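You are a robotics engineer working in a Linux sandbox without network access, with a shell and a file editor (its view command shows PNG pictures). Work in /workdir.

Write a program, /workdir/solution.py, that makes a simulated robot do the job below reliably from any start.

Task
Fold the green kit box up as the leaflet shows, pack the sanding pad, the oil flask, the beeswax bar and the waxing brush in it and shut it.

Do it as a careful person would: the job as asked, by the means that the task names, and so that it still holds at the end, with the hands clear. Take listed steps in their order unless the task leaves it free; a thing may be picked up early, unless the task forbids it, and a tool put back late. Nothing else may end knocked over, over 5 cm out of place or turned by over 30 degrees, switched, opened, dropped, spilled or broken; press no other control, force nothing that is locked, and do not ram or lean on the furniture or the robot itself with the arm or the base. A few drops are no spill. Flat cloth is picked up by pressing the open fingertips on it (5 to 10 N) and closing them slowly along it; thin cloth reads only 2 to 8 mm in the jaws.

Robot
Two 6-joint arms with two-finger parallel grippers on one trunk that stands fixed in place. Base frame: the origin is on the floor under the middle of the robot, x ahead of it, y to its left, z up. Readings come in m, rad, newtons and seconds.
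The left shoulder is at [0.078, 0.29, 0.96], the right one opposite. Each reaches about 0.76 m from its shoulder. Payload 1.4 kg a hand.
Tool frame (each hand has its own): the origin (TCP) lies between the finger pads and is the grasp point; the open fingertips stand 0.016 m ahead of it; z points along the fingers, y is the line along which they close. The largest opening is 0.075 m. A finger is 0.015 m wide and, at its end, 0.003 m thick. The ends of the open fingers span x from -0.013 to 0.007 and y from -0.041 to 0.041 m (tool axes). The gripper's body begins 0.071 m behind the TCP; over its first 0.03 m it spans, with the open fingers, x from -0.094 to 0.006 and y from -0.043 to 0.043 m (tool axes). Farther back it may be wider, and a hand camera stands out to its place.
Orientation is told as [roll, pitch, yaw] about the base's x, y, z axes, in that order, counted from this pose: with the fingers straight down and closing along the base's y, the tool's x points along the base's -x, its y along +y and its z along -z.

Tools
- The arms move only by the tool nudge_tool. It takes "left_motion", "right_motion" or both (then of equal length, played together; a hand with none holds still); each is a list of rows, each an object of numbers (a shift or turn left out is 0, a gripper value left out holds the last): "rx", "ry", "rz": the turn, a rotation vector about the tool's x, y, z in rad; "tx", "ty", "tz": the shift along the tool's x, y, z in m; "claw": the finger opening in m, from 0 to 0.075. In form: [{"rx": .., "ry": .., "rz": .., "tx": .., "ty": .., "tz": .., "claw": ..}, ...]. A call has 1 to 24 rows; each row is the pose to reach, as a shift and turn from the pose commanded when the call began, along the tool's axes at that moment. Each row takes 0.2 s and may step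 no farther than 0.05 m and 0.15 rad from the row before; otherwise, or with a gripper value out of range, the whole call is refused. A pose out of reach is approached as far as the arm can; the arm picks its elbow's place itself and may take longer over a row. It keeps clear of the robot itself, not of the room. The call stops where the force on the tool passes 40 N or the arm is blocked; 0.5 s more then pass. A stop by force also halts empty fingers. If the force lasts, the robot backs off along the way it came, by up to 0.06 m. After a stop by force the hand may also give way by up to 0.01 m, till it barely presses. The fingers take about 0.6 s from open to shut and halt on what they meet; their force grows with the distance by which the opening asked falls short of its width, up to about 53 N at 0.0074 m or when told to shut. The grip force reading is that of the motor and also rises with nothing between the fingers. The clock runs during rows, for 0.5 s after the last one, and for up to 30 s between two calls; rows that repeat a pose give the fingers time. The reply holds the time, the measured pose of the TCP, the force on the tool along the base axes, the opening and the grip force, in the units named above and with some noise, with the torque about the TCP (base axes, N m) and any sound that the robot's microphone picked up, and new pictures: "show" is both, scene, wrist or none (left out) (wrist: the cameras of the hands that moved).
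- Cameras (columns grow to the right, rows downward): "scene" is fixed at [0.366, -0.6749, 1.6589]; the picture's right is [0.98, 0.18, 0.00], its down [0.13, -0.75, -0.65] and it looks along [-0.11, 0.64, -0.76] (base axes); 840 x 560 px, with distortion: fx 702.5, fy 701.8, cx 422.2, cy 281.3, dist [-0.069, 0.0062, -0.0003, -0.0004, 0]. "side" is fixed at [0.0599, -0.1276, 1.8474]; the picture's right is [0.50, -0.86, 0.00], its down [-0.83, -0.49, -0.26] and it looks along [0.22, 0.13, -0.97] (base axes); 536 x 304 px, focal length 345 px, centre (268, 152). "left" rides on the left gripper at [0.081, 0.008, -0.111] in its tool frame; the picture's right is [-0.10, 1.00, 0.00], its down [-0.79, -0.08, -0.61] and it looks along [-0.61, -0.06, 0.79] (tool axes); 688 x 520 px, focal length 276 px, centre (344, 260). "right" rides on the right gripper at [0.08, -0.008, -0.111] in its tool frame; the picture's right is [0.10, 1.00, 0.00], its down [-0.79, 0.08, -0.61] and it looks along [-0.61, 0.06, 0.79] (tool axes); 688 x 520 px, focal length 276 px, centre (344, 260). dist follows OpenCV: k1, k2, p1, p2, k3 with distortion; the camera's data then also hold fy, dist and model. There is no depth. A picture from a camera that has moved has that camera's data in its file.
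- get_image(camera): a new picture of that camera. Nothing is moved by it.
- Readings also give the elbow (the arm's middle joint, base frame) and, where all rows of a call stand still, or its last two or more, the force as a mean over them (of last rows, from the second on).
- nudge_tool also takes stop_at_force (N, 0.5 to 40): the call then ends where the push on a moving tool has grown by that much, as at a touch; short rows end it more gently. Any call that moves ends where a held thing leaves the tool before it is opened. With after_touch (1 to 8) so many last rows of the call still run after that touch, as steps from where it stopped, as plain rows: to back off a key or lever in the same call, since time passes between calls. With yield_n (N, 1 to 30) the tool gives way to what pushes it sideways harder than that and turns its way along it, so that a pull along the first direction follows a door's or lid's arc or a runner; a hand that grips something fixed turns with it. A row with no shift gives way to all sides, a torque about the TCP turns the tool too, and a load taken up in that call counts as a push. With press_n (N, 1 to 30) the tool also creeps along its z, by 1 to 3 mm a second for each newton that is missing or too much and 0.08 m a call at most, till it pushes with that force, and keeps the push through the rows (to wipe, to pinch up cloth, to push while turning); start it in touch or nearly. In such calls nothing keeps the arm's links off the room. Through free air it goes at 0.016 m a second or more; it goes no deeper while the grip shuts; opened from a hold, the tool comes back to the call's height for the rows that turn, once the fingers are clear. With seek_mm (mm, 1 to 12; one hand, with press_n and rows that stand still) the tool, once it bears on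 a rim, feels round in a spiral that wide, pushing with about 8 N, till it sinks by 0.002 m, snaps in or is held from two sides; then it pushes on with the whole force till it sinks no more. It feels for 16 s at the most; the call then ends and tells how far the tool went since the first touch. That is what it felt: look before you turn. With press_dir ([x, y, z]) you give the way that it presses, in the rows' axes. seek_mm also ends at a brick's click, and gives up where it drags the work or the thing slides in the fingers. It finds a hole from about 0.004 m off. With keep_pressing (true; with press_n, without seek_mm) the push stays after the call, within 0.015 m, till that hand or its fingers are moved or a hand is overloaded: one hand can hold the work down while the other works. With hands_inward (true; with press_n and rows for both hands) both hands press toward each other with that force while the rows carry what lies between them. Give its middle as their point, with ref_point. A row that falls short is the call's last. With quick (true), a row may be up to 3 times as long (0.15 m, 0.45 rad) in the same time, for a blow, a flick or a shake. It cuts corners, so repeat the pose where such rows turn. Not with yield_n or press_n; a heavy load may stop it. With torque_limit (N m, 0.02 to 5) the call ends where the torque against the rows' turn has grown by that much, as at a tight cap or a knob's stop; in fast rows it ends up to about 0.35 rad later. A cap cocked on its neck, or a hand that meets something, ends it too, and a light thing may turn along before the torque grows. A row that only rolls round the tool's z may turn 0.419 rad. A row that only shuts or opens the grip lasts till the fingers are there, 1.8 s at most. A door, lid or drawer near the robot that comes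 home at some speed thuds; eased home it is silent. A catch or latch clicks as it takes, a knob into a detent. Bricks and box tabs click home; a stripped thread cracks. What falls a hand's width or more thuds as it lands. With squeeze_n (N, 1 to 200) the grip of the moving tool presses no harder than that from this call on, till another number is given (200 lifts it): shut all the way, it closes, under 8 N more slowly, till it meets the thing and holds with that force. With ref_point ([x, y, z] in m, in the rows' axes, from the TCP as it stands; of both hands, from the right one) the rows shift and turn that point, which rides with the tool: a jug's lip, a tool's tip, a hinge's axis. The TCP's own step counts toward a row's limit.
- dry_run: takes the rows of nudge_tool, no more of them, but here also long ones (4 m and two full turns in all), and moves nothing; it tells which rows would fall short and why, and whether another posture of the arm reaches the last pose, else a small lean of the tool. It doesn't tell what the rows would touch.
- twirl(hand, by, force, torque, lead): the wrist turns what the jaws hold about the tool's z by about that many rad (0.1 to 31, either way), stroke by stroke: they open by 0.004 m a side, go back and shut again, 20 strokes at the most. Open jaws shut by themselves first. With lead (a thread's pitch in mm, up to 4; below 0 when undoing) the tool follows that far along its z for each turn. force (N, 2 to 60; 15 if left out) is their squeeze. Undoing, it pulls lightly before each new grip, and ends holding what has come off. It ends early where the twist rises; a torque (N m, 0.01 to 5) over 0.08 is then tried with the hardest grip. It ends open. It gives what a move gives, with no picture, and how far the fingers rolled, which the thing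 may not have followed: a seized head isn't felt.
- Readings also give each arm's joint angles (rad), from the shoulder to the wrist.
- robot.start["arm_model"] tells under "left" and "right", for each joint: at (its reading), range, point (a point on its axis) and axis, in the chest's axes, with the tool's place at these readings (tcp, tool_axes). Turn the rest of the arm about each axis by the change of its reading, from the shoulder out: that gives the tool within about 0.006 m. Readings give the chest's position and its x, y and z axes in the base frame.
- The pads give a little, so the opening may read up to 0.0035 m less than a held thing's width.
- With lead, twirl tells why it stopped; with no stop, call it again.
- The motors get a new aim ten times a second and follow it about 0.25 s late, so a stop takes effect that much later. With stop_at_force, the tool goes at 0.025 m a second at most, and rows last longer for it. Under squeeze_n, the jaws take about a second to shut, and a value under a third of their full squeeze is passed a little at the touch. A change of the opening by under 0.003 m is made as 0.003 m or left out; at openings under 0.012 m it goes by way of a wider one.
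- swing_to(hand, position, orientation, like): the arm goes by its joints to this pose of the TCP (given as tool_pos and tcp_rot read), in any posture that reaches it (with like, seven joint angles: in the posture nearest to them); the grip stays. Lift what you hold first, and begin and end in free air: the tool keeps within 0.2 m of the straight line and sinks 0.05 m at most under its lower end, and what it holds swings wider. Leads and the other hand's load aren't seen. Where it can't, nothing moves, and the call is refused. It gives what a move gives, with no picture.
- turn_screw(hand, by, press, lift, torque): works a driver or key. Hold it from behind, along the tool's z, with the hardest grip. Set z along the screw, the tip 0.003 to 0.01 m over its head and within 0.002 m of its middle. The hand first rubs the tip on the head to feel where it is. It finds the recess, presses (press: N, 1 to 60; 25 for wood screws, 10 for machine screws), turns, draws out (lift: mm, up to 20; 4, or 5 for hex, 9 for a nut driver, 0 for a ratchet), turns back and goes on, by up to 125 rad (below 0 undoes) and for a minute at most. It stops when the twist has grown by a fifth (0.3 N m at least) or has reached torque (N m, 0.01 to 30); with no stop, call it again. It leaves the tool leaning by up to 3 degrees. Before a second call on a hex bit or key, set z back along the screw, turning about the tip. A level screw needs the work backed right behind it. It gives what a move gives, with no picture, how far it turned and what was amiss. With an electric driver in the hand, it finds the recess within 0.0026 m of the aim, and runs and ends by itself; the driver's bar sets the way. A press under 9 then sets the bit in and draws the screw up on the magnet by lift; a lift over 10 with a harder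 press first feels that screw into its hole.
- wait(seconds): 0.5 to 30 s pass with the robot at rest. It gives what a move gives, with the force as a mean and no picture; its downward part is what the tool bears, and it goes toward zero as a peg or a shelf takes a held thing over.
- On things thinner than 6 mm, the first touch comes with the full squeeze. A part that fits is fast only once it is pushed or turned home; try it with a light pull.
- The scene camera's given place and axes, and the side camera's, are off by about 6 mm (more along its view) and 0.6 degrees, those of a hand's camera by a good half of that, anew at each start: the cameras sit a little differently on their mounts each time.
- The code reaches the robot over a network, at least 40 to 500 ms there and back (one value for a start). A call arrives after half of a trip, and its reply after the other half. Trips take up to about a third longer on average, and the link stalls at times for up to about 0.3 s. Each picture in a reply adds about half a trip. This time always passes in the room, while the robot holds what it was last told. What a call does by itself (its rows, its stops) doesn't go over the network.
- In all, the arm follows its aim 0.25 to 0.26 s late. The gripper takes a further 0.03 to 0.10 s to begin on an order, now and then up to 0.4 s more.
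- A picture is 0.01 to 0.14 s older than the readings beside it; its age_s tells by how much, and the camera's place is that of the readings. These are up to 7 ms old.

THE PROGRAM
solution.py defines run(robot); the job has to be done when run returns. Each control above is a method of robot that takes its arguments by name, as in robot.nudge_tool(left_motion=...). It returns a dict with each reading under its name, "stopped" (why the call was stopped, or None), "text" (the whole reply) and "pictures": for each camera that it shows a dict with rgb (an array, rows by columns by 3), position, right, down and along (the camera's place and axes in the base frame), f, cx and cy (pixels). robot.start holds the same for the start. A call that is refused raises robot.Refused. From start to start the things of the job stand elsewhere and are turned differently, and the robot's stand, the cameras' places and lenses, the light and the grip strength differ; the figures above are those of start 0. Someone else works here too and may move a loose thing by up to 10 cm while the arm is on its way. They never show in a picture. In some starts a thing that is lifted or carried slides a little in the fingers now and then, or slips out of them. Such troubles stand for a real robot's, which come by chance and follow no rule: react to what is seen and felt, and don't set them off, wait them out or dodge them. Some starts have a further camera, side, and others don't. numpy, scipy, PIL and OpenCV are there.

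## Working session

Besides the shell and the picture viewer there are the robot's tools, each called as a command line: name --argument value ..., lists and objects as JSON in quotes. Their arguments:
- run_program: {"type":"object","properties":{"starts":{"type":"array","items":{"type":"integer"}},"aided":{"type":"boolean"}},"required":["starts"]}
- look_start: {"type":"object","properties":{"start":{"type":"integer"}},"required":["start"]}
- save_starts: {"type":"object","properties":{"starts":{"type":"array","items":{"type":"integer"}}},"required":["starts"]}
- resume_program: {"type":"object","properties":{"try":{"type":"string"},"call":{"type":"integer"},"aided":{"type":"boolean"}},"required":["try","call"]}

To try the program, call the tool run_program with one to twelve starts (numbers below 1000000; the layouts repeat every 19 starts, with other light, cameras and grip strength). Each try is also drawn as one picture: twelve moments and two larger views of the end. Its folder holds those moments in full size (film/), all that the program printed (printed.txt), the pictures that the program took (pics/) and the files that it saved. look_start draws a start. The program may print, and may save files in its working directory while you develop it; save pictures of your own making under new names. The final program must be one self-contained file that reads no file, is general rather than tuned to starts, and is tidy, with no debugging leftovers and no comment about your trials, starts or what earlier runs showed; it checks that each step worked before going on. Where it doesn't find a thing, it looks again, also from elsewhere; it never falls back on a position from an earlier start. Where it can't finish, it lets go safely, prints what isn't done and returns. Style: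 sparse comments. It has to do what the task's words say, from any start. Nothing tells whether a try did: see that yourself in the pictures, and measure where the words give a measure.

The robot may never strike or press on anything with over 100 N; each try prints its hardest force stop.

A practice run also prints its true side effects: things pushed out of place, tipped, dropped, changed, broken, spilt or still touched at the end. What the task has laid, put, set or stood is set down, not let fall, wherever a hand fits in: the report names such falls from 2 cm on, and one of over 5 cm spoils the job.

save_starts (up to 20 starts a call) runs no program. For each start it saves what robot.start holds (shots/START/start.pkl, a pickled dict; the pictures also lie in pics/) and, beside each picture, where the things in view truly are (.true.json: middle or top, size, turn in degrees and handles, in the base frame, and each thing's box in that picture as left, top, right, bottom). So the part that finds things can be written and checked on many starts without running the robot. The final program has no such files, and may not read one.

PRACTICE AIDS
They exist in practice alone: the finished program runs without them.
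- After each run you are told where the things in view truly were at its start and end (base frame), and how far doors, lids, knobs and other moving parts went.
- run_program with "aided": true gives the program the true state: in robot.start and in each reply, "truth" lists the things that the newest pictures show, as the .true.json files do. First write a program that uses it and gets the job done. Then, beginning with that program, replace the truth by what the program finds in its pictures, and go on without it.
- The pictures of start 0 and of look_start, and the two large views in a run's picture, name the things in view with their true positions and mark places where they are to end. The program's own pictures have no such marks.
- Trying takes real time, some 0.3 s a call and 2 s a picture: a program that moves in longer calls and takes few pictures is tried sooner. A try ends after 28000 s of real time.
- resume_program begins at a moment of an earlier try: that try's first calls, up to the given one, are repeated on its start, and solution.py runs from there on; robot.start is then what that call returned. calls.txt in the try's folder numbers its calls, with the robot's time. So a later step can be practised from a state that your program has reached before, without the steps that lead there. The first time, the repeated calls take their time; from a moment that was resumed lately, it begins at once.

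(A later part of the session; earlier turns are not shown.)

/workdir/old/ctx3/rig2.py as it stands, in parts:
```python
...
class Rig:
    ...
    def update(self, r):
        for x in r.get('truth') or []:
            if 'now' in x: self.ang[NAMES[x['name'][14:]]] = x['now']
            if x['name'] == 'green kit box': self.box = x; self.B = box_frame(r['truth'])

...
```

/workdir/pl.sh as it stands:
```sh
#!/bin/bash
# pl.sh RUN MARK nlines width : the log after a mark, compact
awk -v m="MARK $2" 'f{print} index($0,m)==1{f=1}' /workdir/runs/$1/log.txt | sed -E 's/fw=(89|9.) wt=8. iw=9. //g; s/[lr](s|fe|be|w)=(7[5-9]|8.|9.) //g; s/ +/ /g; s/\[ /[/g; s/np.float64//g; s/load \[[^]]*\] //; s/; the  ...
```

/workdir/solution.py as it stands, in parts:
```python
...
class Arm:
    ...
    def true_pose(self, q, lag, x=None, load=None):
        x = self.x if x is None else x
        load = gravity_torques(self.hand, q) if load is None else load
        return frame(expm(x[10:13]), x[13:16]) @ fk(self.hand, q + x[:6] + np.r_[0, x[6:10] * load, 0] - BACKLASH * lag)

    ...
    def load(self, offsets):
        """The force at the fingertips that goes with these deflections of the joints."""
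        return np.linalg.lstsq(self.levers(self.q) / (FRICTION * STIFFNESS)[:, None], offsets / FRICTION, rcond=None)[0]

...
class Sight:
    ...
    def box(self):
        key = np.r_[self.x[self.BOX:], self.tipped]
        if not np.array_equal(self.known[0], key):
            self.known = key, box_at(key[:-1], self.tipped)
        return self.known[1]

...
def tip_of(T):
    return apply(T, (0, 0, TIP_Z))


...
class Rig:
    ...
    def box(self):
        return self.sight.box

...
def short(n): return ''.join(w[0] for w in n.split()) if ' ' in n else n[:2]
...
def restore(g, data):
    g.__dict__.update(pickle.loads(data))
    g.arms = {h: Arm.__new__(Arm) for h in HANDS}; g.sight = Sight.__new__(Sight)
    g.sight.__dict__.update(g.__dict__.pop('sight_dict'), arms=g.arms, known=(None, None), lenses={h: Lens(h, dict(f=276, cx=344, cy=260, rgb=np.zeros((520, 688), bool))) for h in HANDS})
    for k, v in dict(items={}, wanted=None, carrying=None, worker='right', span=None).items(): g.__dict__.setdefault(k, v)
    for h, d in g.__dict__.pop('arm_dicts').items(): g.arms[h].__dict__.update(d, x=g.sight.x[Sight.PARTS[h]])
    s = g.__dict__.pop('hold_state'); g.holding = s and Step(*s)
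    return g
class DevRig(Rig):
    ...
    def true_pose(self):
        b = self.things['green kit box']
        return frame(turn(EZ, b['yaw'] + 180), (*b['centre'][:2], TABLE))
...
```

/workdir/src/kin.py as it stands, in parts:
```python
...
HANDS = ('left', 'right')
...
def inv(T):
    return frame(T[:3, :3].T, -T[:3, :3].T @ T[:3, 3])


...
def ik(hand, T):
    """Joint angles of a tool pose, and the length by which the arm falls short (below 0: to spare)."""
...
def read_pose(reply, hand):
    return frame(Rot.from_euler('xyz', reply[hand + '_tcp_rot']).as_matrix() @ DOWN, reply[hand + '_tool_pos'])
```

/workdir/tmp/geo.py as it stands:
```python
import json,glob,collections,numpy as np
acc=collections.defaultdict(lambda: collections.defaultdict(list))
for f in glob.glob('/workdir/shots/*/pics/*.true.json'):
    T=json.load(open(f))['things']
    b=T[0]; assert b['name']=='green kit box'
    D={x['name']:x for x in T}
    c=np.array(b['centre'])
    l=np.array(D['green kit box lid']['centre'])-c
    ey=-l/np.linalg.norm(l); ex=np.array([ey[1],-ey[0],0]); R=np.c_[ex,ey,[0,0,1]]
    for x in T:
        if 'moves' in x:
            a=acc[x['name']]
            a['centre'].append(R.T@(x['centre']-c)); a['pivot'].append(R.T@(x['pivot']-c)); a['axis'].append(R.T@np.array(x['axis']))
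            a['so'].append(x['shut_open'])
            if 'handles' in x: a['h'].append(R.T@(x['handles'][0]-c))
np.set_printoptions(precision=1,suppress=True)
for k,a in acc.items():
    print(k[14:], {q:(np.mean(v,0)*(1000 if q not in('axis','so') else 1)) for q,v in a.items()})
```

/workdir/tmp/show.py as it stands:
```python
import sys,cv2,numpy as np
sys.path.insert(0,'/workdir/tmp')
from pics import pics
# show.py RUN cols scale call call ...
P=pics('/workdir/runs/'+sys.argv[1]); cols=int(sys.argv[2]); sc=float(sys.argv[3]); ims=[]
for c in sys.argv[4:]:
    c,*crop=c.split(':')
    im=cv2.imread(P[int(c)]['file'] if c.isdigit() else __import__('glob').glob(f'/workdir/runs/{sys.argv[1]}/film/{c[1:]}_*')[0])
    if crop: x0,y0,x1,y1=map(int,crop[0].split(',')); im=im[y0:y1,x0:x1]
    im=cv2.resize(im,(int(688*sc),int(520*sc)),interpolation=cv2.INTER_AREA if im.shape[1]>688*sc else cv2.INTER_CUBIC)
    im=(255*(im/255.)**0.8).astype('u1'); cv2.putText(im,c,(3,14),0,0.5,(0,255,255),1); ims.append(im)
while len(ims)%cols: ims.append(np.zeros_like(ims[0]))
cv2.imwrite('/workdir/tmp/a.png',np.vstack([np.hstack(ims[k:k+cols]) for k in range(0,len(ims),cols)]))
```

View /workdir/tmp/a.png

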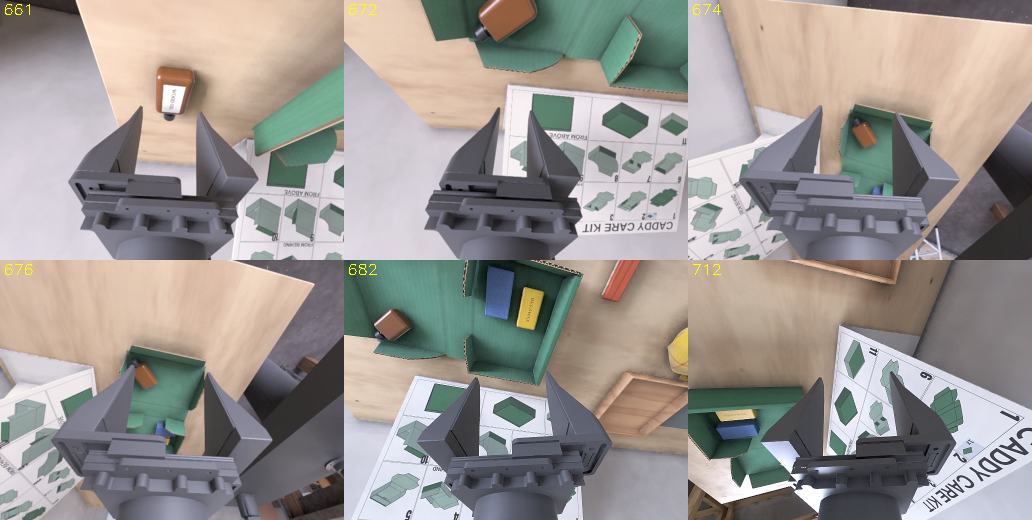

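```bash
cd /workdir; for d in runs/046*; do echo -n "${d: -2} "; grep -E "carry|^  slip|^  grip|left the tool" $d/log.txt | sed -E 's/^([lr]) carry [a-z]+ ([a-z]+)( aside)? \(([-0-9]+), ([-0-9]+), ([-0-9]+)\).*/; \1\2\3 \4,\5,\6/; s/  grip ([0-9]+) ([0-9]+).*/ w\1 g\2/; s/  slip ([-0-9]+) fit [-0-9.]+ / s\1/; s/.*left the tool.*/ LEFT/; s/ +/ /g; s/\[ /[/; s/\.[0-9]?//g' | tr -d '\n' | cut -c1-260; echo; done
```

```text
41  LEFT LEFT LEFT; rbrush 180,-22,0 w27 g19 s-4[4 0 11]; rflask 180,-22,0 w36 g19 s0[-1 0 10 ]; rbar 0,-40,0 w34 g20 s6[0 -1 11]; rpad 0,-12,0 w38 g17 s-2[-3 -1 11 ]; rbar 180,-22,0 w34 g19 s-2[0 1 11]

42  LEFT LEFT LEFT LEFT LEFT LEFT; lbar aside 0,0,0 w34 g16 s-0[1 0 5]; lbar 180,0,0 w34 g15 s-2[0 0 10]; rflask 0,0,0 w36 g15 s-2[-1 -0 10]; rpad 0,0,0 w38 g16 s2[-2 0 9] LEFT LEFT; rbrush 180,-22,0 w27 g16 s4[5 1 8]; lflask 180,-12,0 w36 g16 s0[3 3 9]; rpad 0,0

43  LEFT LEFT LEFT LEFT LEFT; lbrush 90,-15,0 w67 g15 s0[-1 -4 10]; rbar 0,-40,0 w33 g16 s-8[-3 -0 4 ]; rpad 0,-22,0 w39 g15 s-0[-3 0 10]; rflask 0,-22,0 w36 g16 LEFT LEFT

44  LEFT LEFT LEFT LEFT LEFT; rflask 0,-12,-10 w37 g16 s-0[-0 1 11]; rbar 180,-40,0 w34 g17 s-4[2 0 10]; rbrush 0,0,0 w28 g17 s2[4 3 13]; rpad 0,-12,0 w38 g16 s-2[-5 -0 12]; lbrush 0,-22,0 w27 g17 s-2[-12 -3 10]

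46  LEFT LEFT LEFT LEFT LEFT; lpad 180,0,10 w39 g16 s-0[-0 1 8]; lbar 180,0,0 w33 g18 s-4[-2 -0 10]; rflask 180,0,0 w35 g20 s-0[-0 0 11]; rbrush 180,-12,0 w27 g19 s-0[2 2 9]; lbrush 180,-22,0 w27 g20 s-2[3 1 9]; lflask 0,-12,0 w35 g19 s-2[-2 0 7]

47  LEFT LEFT LEFT LEFT; rbrush 180,22,0 w28 g17 s-0[-0 1 6]; rflask 0,-12,0 w36 g16 LEFT LEFT; rbar 0,-12,0 w34 g16 LEFT LEFT; rpad 180,0,0 w38 g16 s2[2 -1 8]; lbrush 180,-12,0 w28 g18 s-2[4 0 11]; rflask 0,-12,0 w36 g16 s2[2 -0 10]; rbar 180,-12,0 w33 g17 s-0[-

49  LEFT LEFT LEFT LEFT LEFT LEFT; rbrush 0,-40,0 w28 g17 s10[-3 -0 12]; rflask 180,-22,0 w36 g17 s-4[-0 -1 11]; rpad 0,0,0 w38 g17 s2[-0 -1 10]; rbar 0,-12,0 w34 g17 s2[-1 -0 11]; lpad 180,-12,0 w38 g16 s-0[3 4 10]

50  LEFT LEFT LEFT LEFT LEFT LEFT LEFT; rbrush 180,22,0 w28 g16 s2[-1 -0 11]; rbar 180,-22,0 w34 g16 s-0[3 1 8]; rpad 0,-22,0 w38 g16 s2[-4 -2 10]; rflask 180,0,0 w36 g17 s-4[-2 -0 11]; lbrush 0,-12,0 w28 g17 s6[-0 -0 14]; rflask 0,-22,0; rflask 0,-22,0; rflask 0

51  LEFT LEFT LEFT LEFT LEFT; lbrush 180,-22,0 w27 g15 s8[13 1 9]; rpad 180,-12,0 w39 g16 s-0[2 -1 9]; lbar 180,-22,0; rflask 0,-30,0 w36 g16 s4[2 -1 11]; lbar 180,-22,0 w34 g16 s-6[0 0 14]

52  LEFT LEFT LEFT LEFT LEFT LEFT LEFT; rpad 180,-12,0 w38 g16 s-4[-2 0 11]; rbrush 180,22,0 w28 g19 s-2[-0 -2 9]; rflask 180,-12,0 w35 g19 s-0[2 -0 9]; rbar 180,-12,0 w33 g19 s-6[-6 -1 8]; rbrush 180,-12,0 w28 g19 s-2[1 -0 12]

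53  LEFT LEFT LEFT LEFT LEFT LEFT LEFT LEFT

56  LEFT; rbar 180,-12,0 w34 g15 s-0[1 -0 11 ]; rpad 0,-12,0 w38 g16 s2[0 -0 12]; rbrush 0,0,0 w28 g16 s2[1 -1 11]; rflask 0,-22,0 w36 g16 s-0[-0 -0 11]
```

```bash
cd /workdir; for s in 47 42; do ./pl.sh 046_start$s folded 400 130 | grep -A9 -E "^ grip" | grep -B3 -A6 "^ STOPPED" | sed -E 's/ \| 0\.[0-9]+ 0\.[0-9]+ -?[0-9]+//' | grep -v "SETBACK\|SWING"; done; ./pl.sh 046_start50 folded 400 130 | grep -E "carry|SETB|see"| tail -22
```

```text
r carry oil flask (0, -12, 0) [-40 -31] (0, 0) cost 0.9
--
 grip 36 16.7
 STOPPED stopped in row 3 (right hand): the held thing left the tool
 STOP call 644 right rows 3 q [-2.1 26.5 111.3 34.1 -5.2 -20.9] last [-2.2 26.6 111.1 32.6 -6.8 -20.8]
 648 see r flask [-4 -0] 0
r carry beeswax bar (0, -12, 0) [-40 -31] (0, 0) cost 0.9
 650 see r bar [-0 4] 0
--
 652 r err [-0.3 -1.8 -1 ] w 56/56 g 0 bw=18 fl=42
--
 grip 34 16.2
 STOPPED stopped in row 3 (right hand): the held thing left the tool
 STOP call 659 right rows 3 q [-7.1 52 69 58.1 8.1 69.2] last [-7.3 50.8 68.6 58.4 8.6 69.2]
 665 see r bar [-0 4] 0
r carry sanding pad (180, 0, 0) [-40 22] (180, 13) cost 1.8
 grip 38 16.8
 slip 2 fit 0.70 [-2 0.2 9.5]
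 683 r err [0.2 -1 -0.4] w 39/-1 g 1 bw=16 fl=54
 STOPPED stopped in row 1 (right hand): the held thing left the tool
 STOP call 684 right rows 1 q [21 47.5 76.2 52 -0.7 18.7] last [21.2 49.6 77.4 49.5 -0.7 18.8]
 690 see r pad [-3 -1] 1
r carry waxing brush (180, -22, 0) [-40 -31] (180, 13) cost 6.1
 790 see l brush [3 1] -0
 809 see l brush [4 0] 0
r carry oil flask (0, -22, 0) [40 -31] (0, 13) cost 4.5
 812 see r
SETBACK the oil flask is not where it was
 816 see r
 818 see r flask [3 -1] -0
r carry oil flask (0, -22, 0) [40 -31] (0, 13) cost 4.1
 820 see r
SETBACK the oil flask is not where it was
 824 see r
 826 see r flask [-13 -2] 183
r carry oil flask (0, -22, 0) [40 -31] (0, 13) cost 4.3
 829 see r flask [1 0] -1
 832 see r flask [-13 0] 180
 848 see r flask [-12 -2] 178
 851 see l pad [-0 3] -2 flask [-12 -0] 179 bar [1 2] -1 brush [2 0] -2
SETBACK the right hand did not go where it was told
SETBACK the right hand did not go where it was told
SETBACK the box is not where it was
SETBACK the box is not where it was
SETBACK the box is not where it was
```

```bash
cd /workdir; python3 tmp/show.py 046_start53 3 0.5 597 627 631 632 654 655; sed -n 150,365p src/eye.py
```

```text
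    for F, solid in zip(box.frames.values(), SOLIDS):
        pts = apply(F, solid)
        if ((pts - C[:3, 3]) @ C[:3, 2]).min() > 0.01:
            cv2.fillConvexPoly(mask, cv2.convexHull(np.int32(8 * picture.project(C, pts))), 1, shift=3)
    return cv2.mean(picture.greenness, mask)[0] * cv2.countNonZero(mask) * picture.pixel ** 2


def edge_slopes(picture, C, box, pts, across, owner, tipped):
    """How the edges shift in the picture with the camera's pose, the box's pose and its folds."""
    q = (pts - C[:3, 3]) @ C[:3, :3]
    own = np.c_[across, -(across * q[:, :2]).sum(1) / q[:, 2]] * picture.focal[0] / q[:, 2:]
    world = own @ C[:3, :3].T
    F = np.array(list(box.frames.values()))[1:]
    folds = -np.einsum('nhi,hi->nh', np.cross(pts[:, None] - F[:, :3, 3], world[:, None]), F[:, :3, 1]) * (CARRIES[owner] * 1 - tipped * (np.array(NAMES[1:]) == 'back wall')) * rad(1)
    return np.c_[np.cross(own, q), -own, world[:, :2], np.cross(pts - box.pose[:3, 3], world)[:, 2], folds]


def fingertip(picture, uv):
    """The pixel of a fingertip that stands out against the green near uv, or None."""
    zoom, half = 4, 16
    grid = np.stack(np.meshgrid(*2 * [np.arange(-half, half, 1 / zoom)]), -1) + uv
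    green = sample(picture.green, grid)
    around = np.median(green[:6 * zoom])
    count, parts = cv2.connectedComponents(np.uint8(green < (around + np.percentile(green[-3 * zoom:], 10)) / 2))
    if around < GREEN or count != 2 or not parts[-1].any() or parts[0].any() or parts[:half * zoom, [0, -1]].any():
        return None
    top = parts.any(1).argmax()
    return np.array([grid[top:top + 2 * zoom][parts[top:top + 2 * zoom] > 0][:, 0].mean(), grid[top, 0, 1]])


def twist(v):
    return frame(expm(v[:3]), v[3:6])


def box_at(v, tipped):
    """Tipped: the lid lies on the table, and what the back wall's crease has kept lifts the tray."""
    pose, angles = frame(expm(EZ * v[2]), (v[0], v[1], TABLE)), dict(zip(NAMES, np.r_[0, v[3:]]))
    return Box(pose @ LINKS['back wall'] @ bend(-angles['back wall'] * tipped) @ inv(LINKS['back wall']), angles)


class Sight:
    """One running estimate of both arms' calibration, the fixed cameras' mounts, and the box's pose and folds."""
    PARTS = {'left': slice(0, 22), 'right': slice(22, 44), 'scene': slice(44, 50), 'side': slice(50, 56)}
    BOX = 56
    tipped = False

    def __init__(self, arms, pictures):
        self.arms = arms
        self.mounts = {name: cam_pose(data) for name, data in pictures.items() if name not in HANDS}
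        self.lenses = {hand: Lens(hand, pictures[hand]) for hand in HANDS}
        self.x = np.r_[PRIOR_MEAN, PRIOR_MEAN, np.zeros(12 + 2 + len(NAMES))]
        self.cov = np.diag(np.r_[PRIOR_SD, PRIOR_SD, ([0.008] * 3 + [0.006, 0.006, 0.012]) * 2, 0.02, 0.02, 0.06, np.full(len(NAMES) - 1, 0.1)] ** 2)
        self.known = None, None
        for hand in HANDS:
            arms[hand].x = self.x[self.PARTS[hand]]

    @property
    def box(self):
        key = np.r_[self.x[self.BOX:], self.tipped]
        if not np.array_equal(self.known[0], key):
            self.known = key, box_at(key[:-1], self.tipped)
        return self.known[1]

    def expect(self, angles, doubt=3.0):
        for name, angle in angles.items():
            i = self.BOX + 2 + NAMES.index(name)
            self.x[i], self.cov[i], self.cov[:, i] = angle, 0, 0
            self.cov[i, i] = doubt ** 2

    def doubt(self, names, by):
        i = [self.BOX + 2 + NAMES.index(name) for name in names]
        self.cov[i, i] += by ** 2

    def loosen(self, shift):
        self.cov[self.BOX:self.BOX + 3, self.BOX:self.BOX + 3] += np.diag([1, 1, 50]) * shift ** 2

    def drift(self, hand):
        """A new posture brings errors of its own."""
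        i = self.PARTS[hand].start + np.arange(10, 16)
        self.cov[i, i] += np.repeat([0.0006, 0.0005], 3) ** 2

    def camera(self, name, x=None):
        x = (self.x if x is None else x)[self.PARTS[name]]
        if name not in HANDS:
            return self.mounts[name] @ twist(x)
        arm = self.arms[name]
        return arm.true_pose(arm.q, arm.lag, x) @ arm.camera_mount(x)

    def slopes(self, name, measure):
        base = measure(self.x)
        out = np.zeros((len(base), len(self.x)))
        for i in np.arange(len(self.x))[self.PARTS[name]]:
            out[:, i] = (measure(self.x + 1e-5 * (np.arange(len(self.x)) == i)) - base) / 1e-5
        return out

    def prepare(self, name, data):
        picture, C = Picture(name, data), self.camera(name)
        for hand, arm in self.arms.items():
            spheres = arm_spheres(hand, arm.pose, arm.width, arm.q)
            picture.hide(C, spheres[SETBACK < 0.1] if hand == name else spheres, 0.005 if hand == name else 0.015)
        picture.greenness = np.clip(2 * picture.green / GREEN - 1, -1, 1) * picture.clear
        picture.pose, picture.pixel = C, np.linalg.norm(self.box.pose[:3, 3] - C[:3, 3]) / picture.focal[0]
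        picture.shake = 0.4 + 0.4 * np.linalg.norm(self.arms[name].strain) if name in HANDS else 0.05
        return picture

    def see_fingers(self, picture):
        arm = self.arms[picture.camera]
        for side in (1, -1) if arm.width > 0.03 else (0,) if arm.width < 0.001 else ():
            def pixel(x):
                return picture.project(arm.camera_mount(x[self.PARTS[arm.hand]]), [APEX + [0, side * (arm.width / 2 + APEX_Y), 0]])[0]
            uv = fingertip(picture, pixel(self.x))
            if uv is not None:
                H, miss = self.slopes(arm.hand, pixel), uv - pixel(self.x)
                weight = np.linalg.inv(H @ self.cov @ H.T + np.eye(2))
                if miss @ weight @ miss < 14:
                    self.x += self.cov @ H.T @ weight @ miss
                    self.cov -= self.cov @ H.T @ weight @ H @ self.cov

    def fit(self, picture, panels=None, commit=True):
        """Lays the box's edges onto the picture; where most of them are found there, the estimate takes that up."""
        C0 = self.camera(picture.camera)

        def offset(x):
            D = inv(C0) @ self.camera(picture.camera, x)
            return np.r_[logm(D[:3, :3]), D[:3, 3]]
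        H = np.vstack([self.slopes(picture.camera, offset), np.eye(len(self.x))[self.BOX:]])
        prior = H @ self.cov @ H.T
        prior[:6, :6] += np.diag(np.repeat([0.004, 0.001], 3) * picture.shake) ** 2
        z, info = np.zeros(len(H)), np.linalg.inv(prior)
        for scale in 3 * 0.62 ** np.arange(8):
            C, box = C0 @ twist(z), box_at(self.x[self.BOX:] + z[6:], self.tipped)
            pts, uv, across, owner = visible_edges(picture, C, box, panels)
            if len(pts) < 15:
                return 0.0
            J = edge_slopes(picture, C, box, pts, across, owner, self.tipped)
            reach = np.clip(scale * np.sqrt(((J @ prior) * J).sum(1)), 3, 60)
            miss = find_edges(picture, uv, across, reach)
            ok = np.isfinite(miss)
            noise = 1.0 + 0.0005 * picture.focal[0] / ((pts[ok] - C[:3, 3]) @ C[:3, 2])
            goal = miss[ok] + J[ok] @ z
            for width in (0.6, 0.3, 0.2):
                weight = 1 / (noise ** 2 + (0.3 * reach[ok]) ** 2) / (1 + ((goal - J[ok] @ z) / (width * reach[ok] + 0.5 * noise)) ** 2) ** 2
                cov = np.linalg.inv(info + (J[ok].T * weight) @ J[ok])
                z = cov @ (J[ok].T * weight) @ goal
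        found = (np.abs(goal - J[ok] @ z) < noise).sum() / len(pts)
        picture.view = inv(box_at(self.x[self.BOX:] + z[6:], self.tipped).pose) @ C0 @ twist(z)
        if found > 0.6 and commit:
            gain = self.cov @ H.T @ info
            self.x += gain @ z
            self.cov -= gain @ (prior - cov) @ gain.T
            self.cov = (self.cov + self.cov.T) / 2
        return found

    def aligned(self, pictures, names):
        """The pictures in which the box is found by the panels that these folds don't move."""
        still = [name for name in NAMES if not set(names) & set(lineage(name))]
        return [picture for picture in pictures if self.fit(picture, still, commit=False) > 0.6]

    def decide(self, pictures, guesses):
        """Takes up the guess at some folds that the pictures bear out best, and tells by how much it beats any that is unlike it."""
        box = self.box
        angles = np.array([list(guess.values()) for guess in guesses])
        scores = np.array([sum(support(picture, box.folded(guess)) for picture in pictures) for guess in guesses])
        best = np.argmax(scores - np.minimum(2, np.abs(angles - [box.angles[name] for name in guesses[0]]).sum(1) / 15))
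        self.expect(guesses[best], 2.5)
        return scores[best] - scores[np.abs((angles - angles[best]).sum(1)) > 10].max()

    def match_outline(self, pictures, guesses):
        """Takes up the guess at some folds, and the pose near by, with which the box covers the green in the pictures best."""
        angles, start = self.box.angles, self.x[self.BOX:self.BOX + 3].copy()

        def score(pose, guess):
            box = Box(frame(expm(EZ * pose[2]), (*pose[:2], TABLE)), {**angles, **guess})
            return sum(coverage(picture, box) for picture in pictures) - 0.2 * np.linalg.norm((pose - start)[:2]) ** 2

        def settled(guess, pose, scales):
            best = score(pose, guess)
            for scale in scales:
                for step in np.vstack([np.eye(3), -np.eye(3)]) * [0.001, 0.001, 0.007] * scale:
                    while (trial := score(pose + step, guess)) > best:
                        best, pose = trial, pose + step
            return best, guess, pose

        ranked = sorted(guesses, key=lambda guess: -score(start, guess))
        _, guess, pose = max((settled(guess, start, (20, 8)) for guess in ranked[:4] + guesses[::-5]), key=lambda trial: trial[0])
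        ranked = sorted(guesses, key=lambda guess: -score(pose, guess))
        _, guess, pose = max((settled(guess, pose, (4, 4, 1.5)) for guess in ranked[:4]), key=lambda trial: trial[0])
        self.x[self.BOX:self.BOX + 3] = pose
        self.expect(guess, 4)
        self.loosen(0.004)

    def locate(self, pictures):
        """Searches the whole table for the box, folded as it is thought to be."""
        cell, pad = 0.005, 70
        xs, ys = np.arange(-pad, 110 + pad) * cell + 0.15, np.arange(-pad, 170 + pad) * cell - 0.3
        box = self.box.moved(np.eye(4))
        pts = np.vstack([apply(box.frames[name], [(x, y, 0) for x in np.arange(p.low[0] + 0.004, p.high[0], 0.02) for y in np.arange(p.low[1] + 0.004, p.high[1], 0.02)
                                                 if within(p.outline, (x, y))]) for name, p in PANELS.items()])
        level = np.round(pts[:, 2] / 0.015).astype(int)
        layers = {}
        for k in set(level):
            grid = np.stack(np.meshgrid(xs, ys, [TABLE + CARD + 0.015 * k], indexing='ij'), -1).reshape(-1, 3)
            votes = [sample(np.clip(picture.green / GREEN - 1, -1, 0.5) * picture.clear, picture.project(C, grid)) * (0.4 if picture.camera in HANDS else 1)
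                     for picture, C in pictures]
            layers[k] = sum(votes).reshape(len(xs), len(ys))
        best = (-np.inf,)
        for yaw in rad(np.arange(0, 360, 3)):
            cells = np.round(pts @ expm(EZ * yaw).T / cell).astype(int) + pad
            score = sum(layers[k][i:i + 110, j:j + 170] for k, (i, j, _) in zip(level, cells))
            i, j = np.unravel_index(score.argmax(), score.shape)
            best = max(best, (score[i, j], xs[pad + i], ys[pad + j], yaw))
        self.x[self.BOX:self.BOX + 3] = best[1:]
        self.loosen(0.012)


APEX, APEX_Y = np.array([0.004, 0, TIP_Z]), 0.0024
```

View /workdir/tmp/a.png

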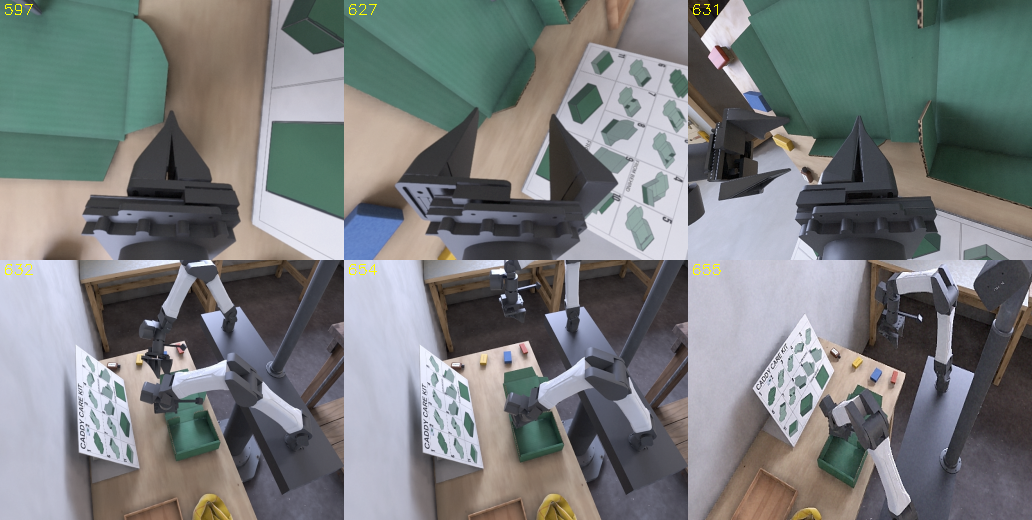

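```bash
cd /workdir; cat > tmp/g2.py <<'E'
import sys,pickle,glob
sys.path.insert(0,'/workdir')
from solution import *
d='runs/'+sys.argv[1]; lo,hi=int(sys.argv[2]),int(sys.argv[3])
rec,arms=pickle.load(open(d+'/record.pkl','rb')); B=None
A={}
for h in HANDS: A[h]=Arm.__new__(Arm); A[h].__dict__.update(arms[h])
S=sorted(pickle.load(open(d+'/log.pkl','rb')),key=lambda s:abs(s['call']-lo))[0]
g=restore(DevRig.__new__(DevRig),zlib.decompress(S['state'])); B=inv(g.box.pose)
for r in rec:
    if lo<=r['call']<=hi:
        rp=r['reply']; t={x['name'][14:]:round(x['now']) for x in rp.get('truth') or [] if 'now' in x}
        for h in r['rows']:
            P=lambda T:B@g.arms[h].true_pose(ik(h,T)[0],np.zeros(6))
            T=P(read_pose(rp,h))
            print(r['call'],h[0],len(r['rows'][h]),'tip',(tip_of(T)*1000).round(),'z',T[:3,2].round(2).tolist(),'cmd',*[(tip_of(P(x))*1000).round() for x,_ in r['rows'][h][::max(1,len(r['rows'][h])//int(sys.argv[4]))]],{short(k):v for k,v in t.items() if k in('back wall','lid','lid flap')})
E
python3 tmp/g2.py 046_start42 829 834 5 | sed 's/\. / /g; s/\.\]/]/g; s/  */ /g'; python3 tmp/g2.py 046_start41 806 807 3 | sed 's/\. / /g; s/\.\]/]/g; s/  */ /g'; python3 tmp/g2.py 046_start41 888 889 3 | sed 's/\. / /g; s/\.\]/]/g; s/  */ /g';python3 tmp/g2.py 046_start41 915 916 3 | sed 's/\. / /g; s/\.\]/]/g; s/  */ /g'; grep -h -A300 "MARK packed" runs/046*/log.txt | grep -c SOUND; python3 tmp/show.py 046_start42 3 0.5 826 831 832; sed -n 60,103p src/kin.py | grep -n -A12 "^EDGES\|^FINGER" | head -30; cat src/geo.py | head -45
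```

```text
829 r 24 tip [ -49 -291 78] z [0.5, 0.66, -0.56] cmd [-71 -81 121] [ -63 -100 131] [ -34 -141 100] [ -21 -183 78] [ -22 -225 68] [ -35 -267 73] {'lf': 50, 'li': -2}
830 r 5 tip [ -24 -257 33] z [0.5, 0.67, -0.55] cmd [ -52 -293 56] [ -34 -270 45] [ -22 -254 31] [ -22 -254 31] [ -21 -254 31] {'lf': 52, 'li': -3}
834 r 1 tip [ -20 -257 33] z [0.5, 0.67, -0.55] cmd [ -19 -258 30] {'lf': 52, 'li': -3}
806 l 1 tip [-68 81 66] z [0.48, -0.38, -0.79] cmd [-72 80 63] {'bw': 15}
807 l 6 tip [-125 95 10] z [0.3, -0.29, -0.91] cmd [-70 77 53] [-100 89 26] [-129 98 6] {'bw': 15}
888 l 1 tip [ 2 82 65] z [0.56, -0.44, -0.7] cmd [ 0 82 62] {'bw': 38}
889 l 6 tip [-48 97 -0] z [0.41, -0.36, -0.84] cmd [ 1 81 51] [-31 92 15] [-66 101 -14] {'bw': 38}
915 l 1 tip [-2 81 66] z [0.58, -0.42, -0.7] cmd [-0 82 70] {'bw': 38}
916 l 6 tip [-51 94 1] z [0.42, -0.35, -0.84] cmd [-2 82 52] [-35 91 15] [-71 99 -13] {'bw': 38}
0


# ---------------------------------------------------------------- shapes of the hands
OPEN = 0.075
# a finger from its tip back, in mm: z, the x of its sloping back, its thickness; its front is at x = 7
PROFILE = np.array([(16, -3, 1.5), (-13, -25, 6), (-36, -48, 14), (-55, -92, 21), (-71, -92, 21)])


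def finger_at(z):
    return [np.interp(-z, -PROFILE[:, 0], PROFILE[:, i]) for i in (1, 2)]


def finger_spheres():
    out = []
    for z in (15, 9, 2, -6, -15, -25, -37, -50, -64):
        back, thick = finger_at(z)
        out += [(x, thick / 2, z, thick / 2) for x in np.linspace(back + thick / 4, 7 - thick / 2, int((7 - back) / max(thick, 9)) + 2)]
    return np.array(out) / 1000


def finger_edges():
    out = []
    for z in np.arange(16, -56, -1.5):
        back, thick = finger_at(z)
        out += [(x, y, z) for x in (7, back) for y in (0, thick)]
    return np.array(out) / 1000


FINGER, EDGES = finger_spheres(), finger_edges()
BODY = np.array([(x, y, -86, 19) for x in (-80, -56, -32, -8) for y in (-29, 0, 29)] + [(-44, 0, z, 32) for z in (-115, -140, -165, -190)]
                + [(x, 0, -123, 9) for x in (0, 15, 30, 45, 60)] + [(86, 0, -120, 24)]) / 1000
# how far each sphere of an arm lies behind the fingertips
SETBACK = np.r_[np.tile(TIP_Z - FINGER[:, 2], 2), TIP_Z - BODY[:, 2], np.full(14, 0.3)]


def arm_spheres(hand, T, width, q):
    own = np.vstack([(FINGER + [0, width / 2, 0, 0]) * [1, s, 1, 1] for s in (1, -1)] + [BODY])
    _, pts, axes = chain(hand, q)
    links = [np.r_[pts[4] + 0.06 * s * axes[4], 0.04] for s in (1, -1)] + [np.r_[pts[3], 0.05]]
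    links += [np.r_[a + (b - a) * t, 0.045] for a, b, n in ((pts[3], pts[2], 6), (pts[2], pts[1], 5)) for t in np.arange(1, n + 1) / n]
    return np.vstack([np.c_[apply(T, own[:, :3]), own[:, 3]], links])


def gaps_between(A, B):
    return (cdist(A[:, :3], B[:, :3]) - B[:, 3]).min(1) - A[:, 3]
```

View /workdir/tmp/a.png

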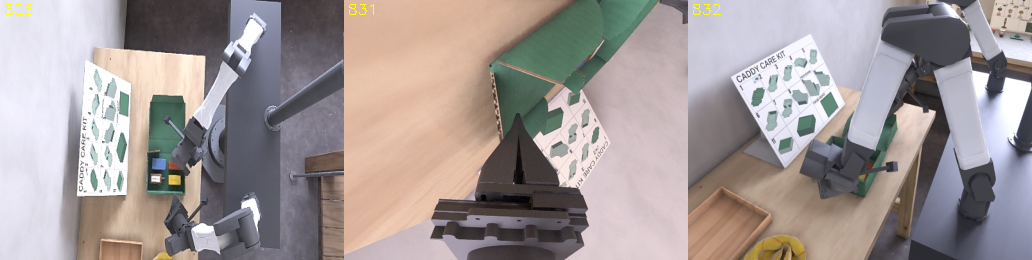

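```bash
cd /workdir; for d in runs/046*; do echo -n "${d: -2} "; grep -E "^MARK (backears|back |folded|packed)" $d/log.txt | sed -E 's/MARK ([a-z]+).*lbe=([0-9]+).*rbe=([0-9]+).*/\2,\3/' | tr '\n' ' '; echo -n "| "; awk '/^MARK packed/{f=1} f&&/shut the lid/{exit} f&&/^=>/' $d/log.txt | sed -E 's/.*lbe=([0-9]+).*rbe=([0-9]+).*/\1,\2/' | uniq | tr '\n' ' '; echo -n "| max "; grep -E "^   [0-9]" $d/log.txt | grep -oE "lbe=1[0-9][0-9]" | sort | tail -1 | tr '\n' ' '; grep -E "^   [0-9]" $d/log.txt | grep -oE "rbe=1[0-9][0-9]" | sort | tail -1; done; grep -n "most\|spring" sim.py | head -20
```

```text
41 82,83 82,83 80,83 80,83 | 80,83 | max lbe=158 rbe=162
42 84,86 84,86 80,85 80,77 | 80,77 80,85 | max lbe=158 rbe=163
43 83,84 83,85 81,84 | | max lbe=157 rbe=162
44 83,85 83,85 81,84 80,75 | 80,75 80,85 | max lbe=159 rbe=163
46 83,83 83,85 83,85 83,85 | 83,85 | max lbe=160 rbe=164
47 84,84 84,84 84,84 84,84 | 84,84 | max lbe=159 rbe=163
49 83,84 83,84 82,84 78,80 | 78,80 83,76 83,84 | max lbe=159 rbe=162
50 81,85 81,85 78,84 78,80 | 78,80 | max lbe=157 rbe=163
51 82,84 82,84 82,83 82,77 | 82,77 82,84 | max lbe=157 rbe=163
52 82,85 82,85 82,85 82,85 | 82,85 | max lbe=158 rbe=164
53 82,83 82,83 | | max lbe=158 rbe=161
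56 84,83 84,83 83,83 83,83 | 83,83 | max lbe=157 rbe=163
87:        s.jh = [m.joint(k).id for k in s.names]; s.most = np.zeros(len(s.jh)); s.My = np.array([PAN[k][4] for k in s.names]) / 1000 * P['My']
97:    def preset(s, most):
98:        for k, v in most.items():
99:            i = s.names.index(k); s.most[i] = rad(v); s.m.qpos_spring[s.ih[i]] = kept(rad(v)); s.d.qpos[s.ih[i]] = 0.89 * kept(rad(v)) + 0.11 * rad(v)
109:            th = d.qpos[s.ih]; r = m.qpos_spring[s.ih]
110:            s.most = np.maximum(s.most, th); m.jnt_stiffness[s.jh] = s.My / np.maximum(rad(12), s.most - kept(s.most))
111:            m.qpos_spring[s.ih] = r + 0.05 * (np.clip(r, np.minimum(kept(th), th - rad(12)), th + rad(18) + 0.4 * np.maximum(-th - rad(15), 0)) - r)
```

```bash
cd /workdir && wc src/*.py && cat mk.sh res.sh && cat src/shut.py
```

```text
   134    754   5762 src/arm.py
    78    498   3631 src/box.py
     2    160   1503 src/caldata.py
   132   1193   9726 src/dev.py
   365   2599  19468 src/eye.py
   419   3467  25101 src/fold.py
    59    388   2282 src/geo.py
   114    803   6181 src/items.py
   178    783   6700 src/job.py
   103    472   3177 src/kin.py
     8     35    351 src/p1.py
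     1      3     36 src/p2.py
   293   1990  15599 src/pack.py
   101    749   5730 src/place.py
   353   2146  18334 src/rig.py
   133   1106   8095 src/shut.py
   160   1061   8303 src/survey.py
  2633  18207 139979 total
#!/bin/bash
cd /workdir; for f in kin arm box geo eye items rig survey fold place $(ls src | grep -E '^(pack|shut|job)\.py' | sed 's/.py//' | awk '{a[$0]=1} END{split("pack shut job",o); for(i=1;i<4;i++) if(a[o[i]]) print o[i]}') dev "$@"; do cat src/$f.py; done > solution.py; python3 -m py_compile solution.py
#!/bin/bash
# res.sh RUN MARK files... : build with a saved state
f=$(ls /workdir/runs/$1*/ck_$2_*.txt); echo $f; shift 2
cd /workdir; ./mk.sh "$@"; echo "STATE = '$(cat $f)'" >> solution.py


# ---------------------------------------------------------------- shutting
SHUT = {'back wall': 88, 'lid': 94, 'flap': 86}
LID_SHAPES = ([{'back wall': wall, 'lid': lid, 'flap': 55} for wall, lid in product(range(13, 88, 10), range(0, 70, 10))]
              + [{**SHUT, 'lid': lid, 'flap': 55 if lid < 70 else 90} for lid in (54, 60, 66, 72, 78, 83, 88)] + [SHUT])


def shut_lid(rig, holds, span=0.07, pin=0.01):
    """One hand pushes the lid over and holds it ajar on both fingertips, the other tucks the flap in."""
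    wall, lid, kept = (rig.box.angles[name] for name in ('back wall', 'lid', 'flap'))
    # A lid that is bent already is pushed at its crease till the back wall stands, or its wings would sweep the ears along.
    rest, bent = wall + lid, lid > 27 and wall < 75
    start = max(135, 92 + lid) if bent else rest

    def state(total, flap=kept):
        upright = min(wall + total - rest, np.interp(total, (140, 160), (90, 87)))
        return rig.box.folded({'back wall': upright, 'lid': total - upright, 'flap': flap})

    def push(option, total, back=0.0, more=0.0):
        along, tilt, lean, roll, low, last = option
        now = state(total)
        R = hand_axes(now.crease('back wall'), min(-last, max(total - 180, np.interp(total, (60, 110), (-tilt, -low)))), lean, roll)
        side = np.sign(-R[:, 1] @ now.crease('back wall')[:3, 0])
        overlap = np.interp(total, (45, 95), (0.02, PANELS['lid'].length - span - pin))
        T, (out, _) = against(now, 'lid', R, along, overlap, side, back, flank=total < 65)
        claw = np.interp(total, (60, 100, 164, 170), (0, span, span, span * (not last)))
        inward = now.frames['lid'][:3, 2]
        pinning = np.interp(total - 180 + low, (0, 10), (0, 9))
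        turning = max(0.0, resistance('lid', total, rest) - pinning * pin) / (out + PANELS['back wall'].length * (total < 90)) + more
        point = (0.002, side * claw / 2 * (turning - pinning) / (turning + pinning + 1e-9), TIP_Z)
        return Step(T @ frame(p=(0, -side * claw / 2, 0)), claw, turning * inward + pinning * unit(inward - EZ), point, now)

    def prop(option, angle, back=0.0):
        along, tilt, lean, roll, low, _ = option
        now = rig.box.folded({'back wall': angle})
        R = hand_axes(now.crease('back wall'), -np.interp(angle + lid, (60, 110), (tilt, low)), lean, roll)
        T, _ = against(now, 'lid', R, along, PANELS['lid'].length - pin - 0.004, back=back, flank=False)
        return Step(T, 0.0, (back <= 0) * 4 * now.frames['back wall'][:3, 2], box=now)

    def steps_of(option):
        first = [prop(option, wall, 0.012), prop(option, 90)] if bent else [push(option, rest, 0.012)]
        return first + [push(option, total) for total in (45, 65, 90, 120, 145, 165, 180) if total > start]

    def tuck(option, total, flap, back=0.0):
        along, tilt, lean, roll = option
        now = state(total, flap)
        T, _ = against(now, 'flap', hand_axes(now.crease('front wall'), -tilt, lean, roll), along, 0.014, back=back, flank=False)
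        return Step(T, 0.0, now.frames['flap'][:3, 2] * resistance('flap', flap, kept) / 0.03, box=now)

    def lower(*totals, more=0.0):
        rig.send({hand: [push(option, total, more=more) for total in totals]})
        rig.trace(hand, push(option, totals[-1]))
        rig.sight.expect({name: state(totals[-1]).angles[name] for name in ('back wall', 'lid')}, 4)

    options = [((along / 0.03) ** 2 + ((tilt - 50) / 15) ** 2 + (lean / 25) ** 2 + ((45 - low) / 8) ** 2 + last / 10, (along, tilt, lean, roll, low, last))
               for along, tilt, lean, roll, low, last in product((0, 0.025, -0.025), (50, 40, 62), (0, 15, -15, 30, -30), (0, 180), (45, 38), (0, 10, 20))]
    hand, option = assign(rig, 'shut the lid', options, steps_of, holds)
    helper, way = other(hand), rig.box.crease('front wall')[:3, 0]
    options = [((along / 0.025) ** 2 + ((tilt - 35) / 20) ** 2 + (lean / 30) ** 2 + (roll % 90 != 0) * 0.3 + rig.tries * rig.dice.random(), (along, tilt, lean, roll))
               for along, tilt, lean, roll in product((0, 0.02, -0.02), (45, 35, 25, 15, 5), (0, 15, -15, 30, -30, 42, -42), range(0, 360, 45))]
    grip, cost = rig.choose(helper, options, lambda o: [tuck(o, 155, kept, 0.012), tuck(o, 160, 100)], rig.swept(hand, [push(option, a) for a in (155, 165)]), 400)
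    if grip is None:
        raise Trouble('no way to tuck the flap in')
    say(f'{helper[0]} tuck', grip, f'cost {cost:.1f}')

    approach(rig, hand, lambda: steps_of(option)[0].T, steps_of(option)[0].claw)
    if bent:
        rig.follow(hand, [prop(option, angle) for angle in np.linspace(wall, 90, 7)], limit=4)
        upright, spread = prop(option, 90), push(option, start)
        rig.send({hand: [Step(between(upright.T, spread.T, t), t * span, upright.push) for t in np.linspace(0, 1, 6)]})
    marks = [start] + [a for a in (55, 80, 100, 120, 133) if a > start + 6] + [145]
    for a, b in zip(marks, marks[1:]):
        lower(*np.linspace(a, b, int(abs(b - a) / 5) + 2)[1:])
        rig.arms[hand].make_up(0.5, 2)
    let_go(rig)
    rig.travel(helper, shifted(tuck(grip, 155, kept, 0.012).T, 0.04 * way), 0.0)
    lower(148, 151, 153, 155)
    rig.sight.loosen(0.006)
    rig.look('scene', helper)
    ajar = rig.box.angles['back wall'] + rig.box.angles['lid'] - 155
    rig.follow(helper, [tuck(grip, 155 + ajar, kept, back) for back in (0.012, 0.004, 0.0)], limit=3)
    for total, flap in zip((155, 155, 155, 156, 158, 161, 164), (kept + 12, 78, 88, 97, 101, 100, 99)):
        tucking = tuck(grip, total + ajar * (total < 157), flap)
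        rig.send({helper: [tucking], hand: [push(option, total, more=2 * (total > 157))]})
        rig.trace(helper, tucking)
        rig.arms[helper].make_up(0.6, 4)
    rig.ease(helper, [Step(shifted(tucking.T, d * (way + 0.5 * EZ))) for d in (0, 0.005, 0.015, 0.03, 0.05)])
    lower(168, 172, 176, 180, more=4)
    last = push(option, 182, more=10)
    rig.ease(hand, [last])
    rig.trace(hand, last)
    rig.send({hand: [Step(last.T, None, part * last.push, last.point) for part in (0.6, 0.3, 0)] + [Step(shifted(last.T, z * EZ)) for z in (0.01, 0.03, 0.06)]})
    rig.sight.expect(SHUT, 4)


def press_lid(rig):
    """Presses a lid home that stands ajar with its flap inside."""
    rest = rig.box.angles['lid']

    def pressing(option, angle, down=0.0, lift=0.0):
        now = rig.box.folded({'lid': angle})
        step = hold_steps(now, option, down)[0]
        return Step(shifted(step.T, lift * EZ), 0.0, step.push, step.point, now)

    spots = [('lid', (out, along)) for out in (0.11, 0.085) for along in (0, 0.03, -0.03)]
    plans = {hand: rig.choose(hand, hold_options(hand, rig.box, spots), lambda o: [pressing(o, rest, 0, 0.015), pressing(o, 94, 12)], rig.spheres(other(hand)))
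             for hand in HANDS}
    hand = rig.worker = min(HANDS, key=lambda hand: plans[hand][1])
    option = plans[hand][0]
    if option is None:
        raise Setback('no way to press the lid')
    rig.travel(hand, pressing(option, rest, 0, 0.025).T, 0.0)
    rig.send({hand: [pressing(option, angle, 4) for angle in np.linspace(rest, 94, 5)] + [pressing(option, 94, down) for down in (8, 12 + 3 * rig.tries)]}, rest=1)
    rig.trace(hand, pressing(option, 94))
    rig.ease(hand, [pressing(option, 94, down) for down in (8, 4)] + [pressing(option, 94, 0, lift) for lift in (0, 0.02, 0.05)])


def see_lid(rig):
    """With the hands away, measures how the lid stands by the box's outline: from the fixed cameras, then also from near by."""
    rig.clear()
    pictures = rig.pictures(*ALL_CAMERAS)
    rig.sight.match_outline(pictures, LID_SHAPES)
    target, hand = apply(rig.box.pose, (0, 0, 0.05)), HANDS[int(rig.box.pose[1, 3] < 0)]

    def poorness(C):
        way = unit(target - C[:3, 3]) @ rig.box.pose[:3, :3]
        return 15 * abs(way[2] + 0.6) + 6 * abs(way[1])
    with suppress(Setback):
        look_at(rig, hand, target, poorness, (0.12, 0.17))
        rig.sight.match_outline(pictures + rig.pictures(hand, 'scene'), LID_SHAPES)
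    rig.worker = hand
    rig.checked([LID_SHAPES], 0, 0)
```

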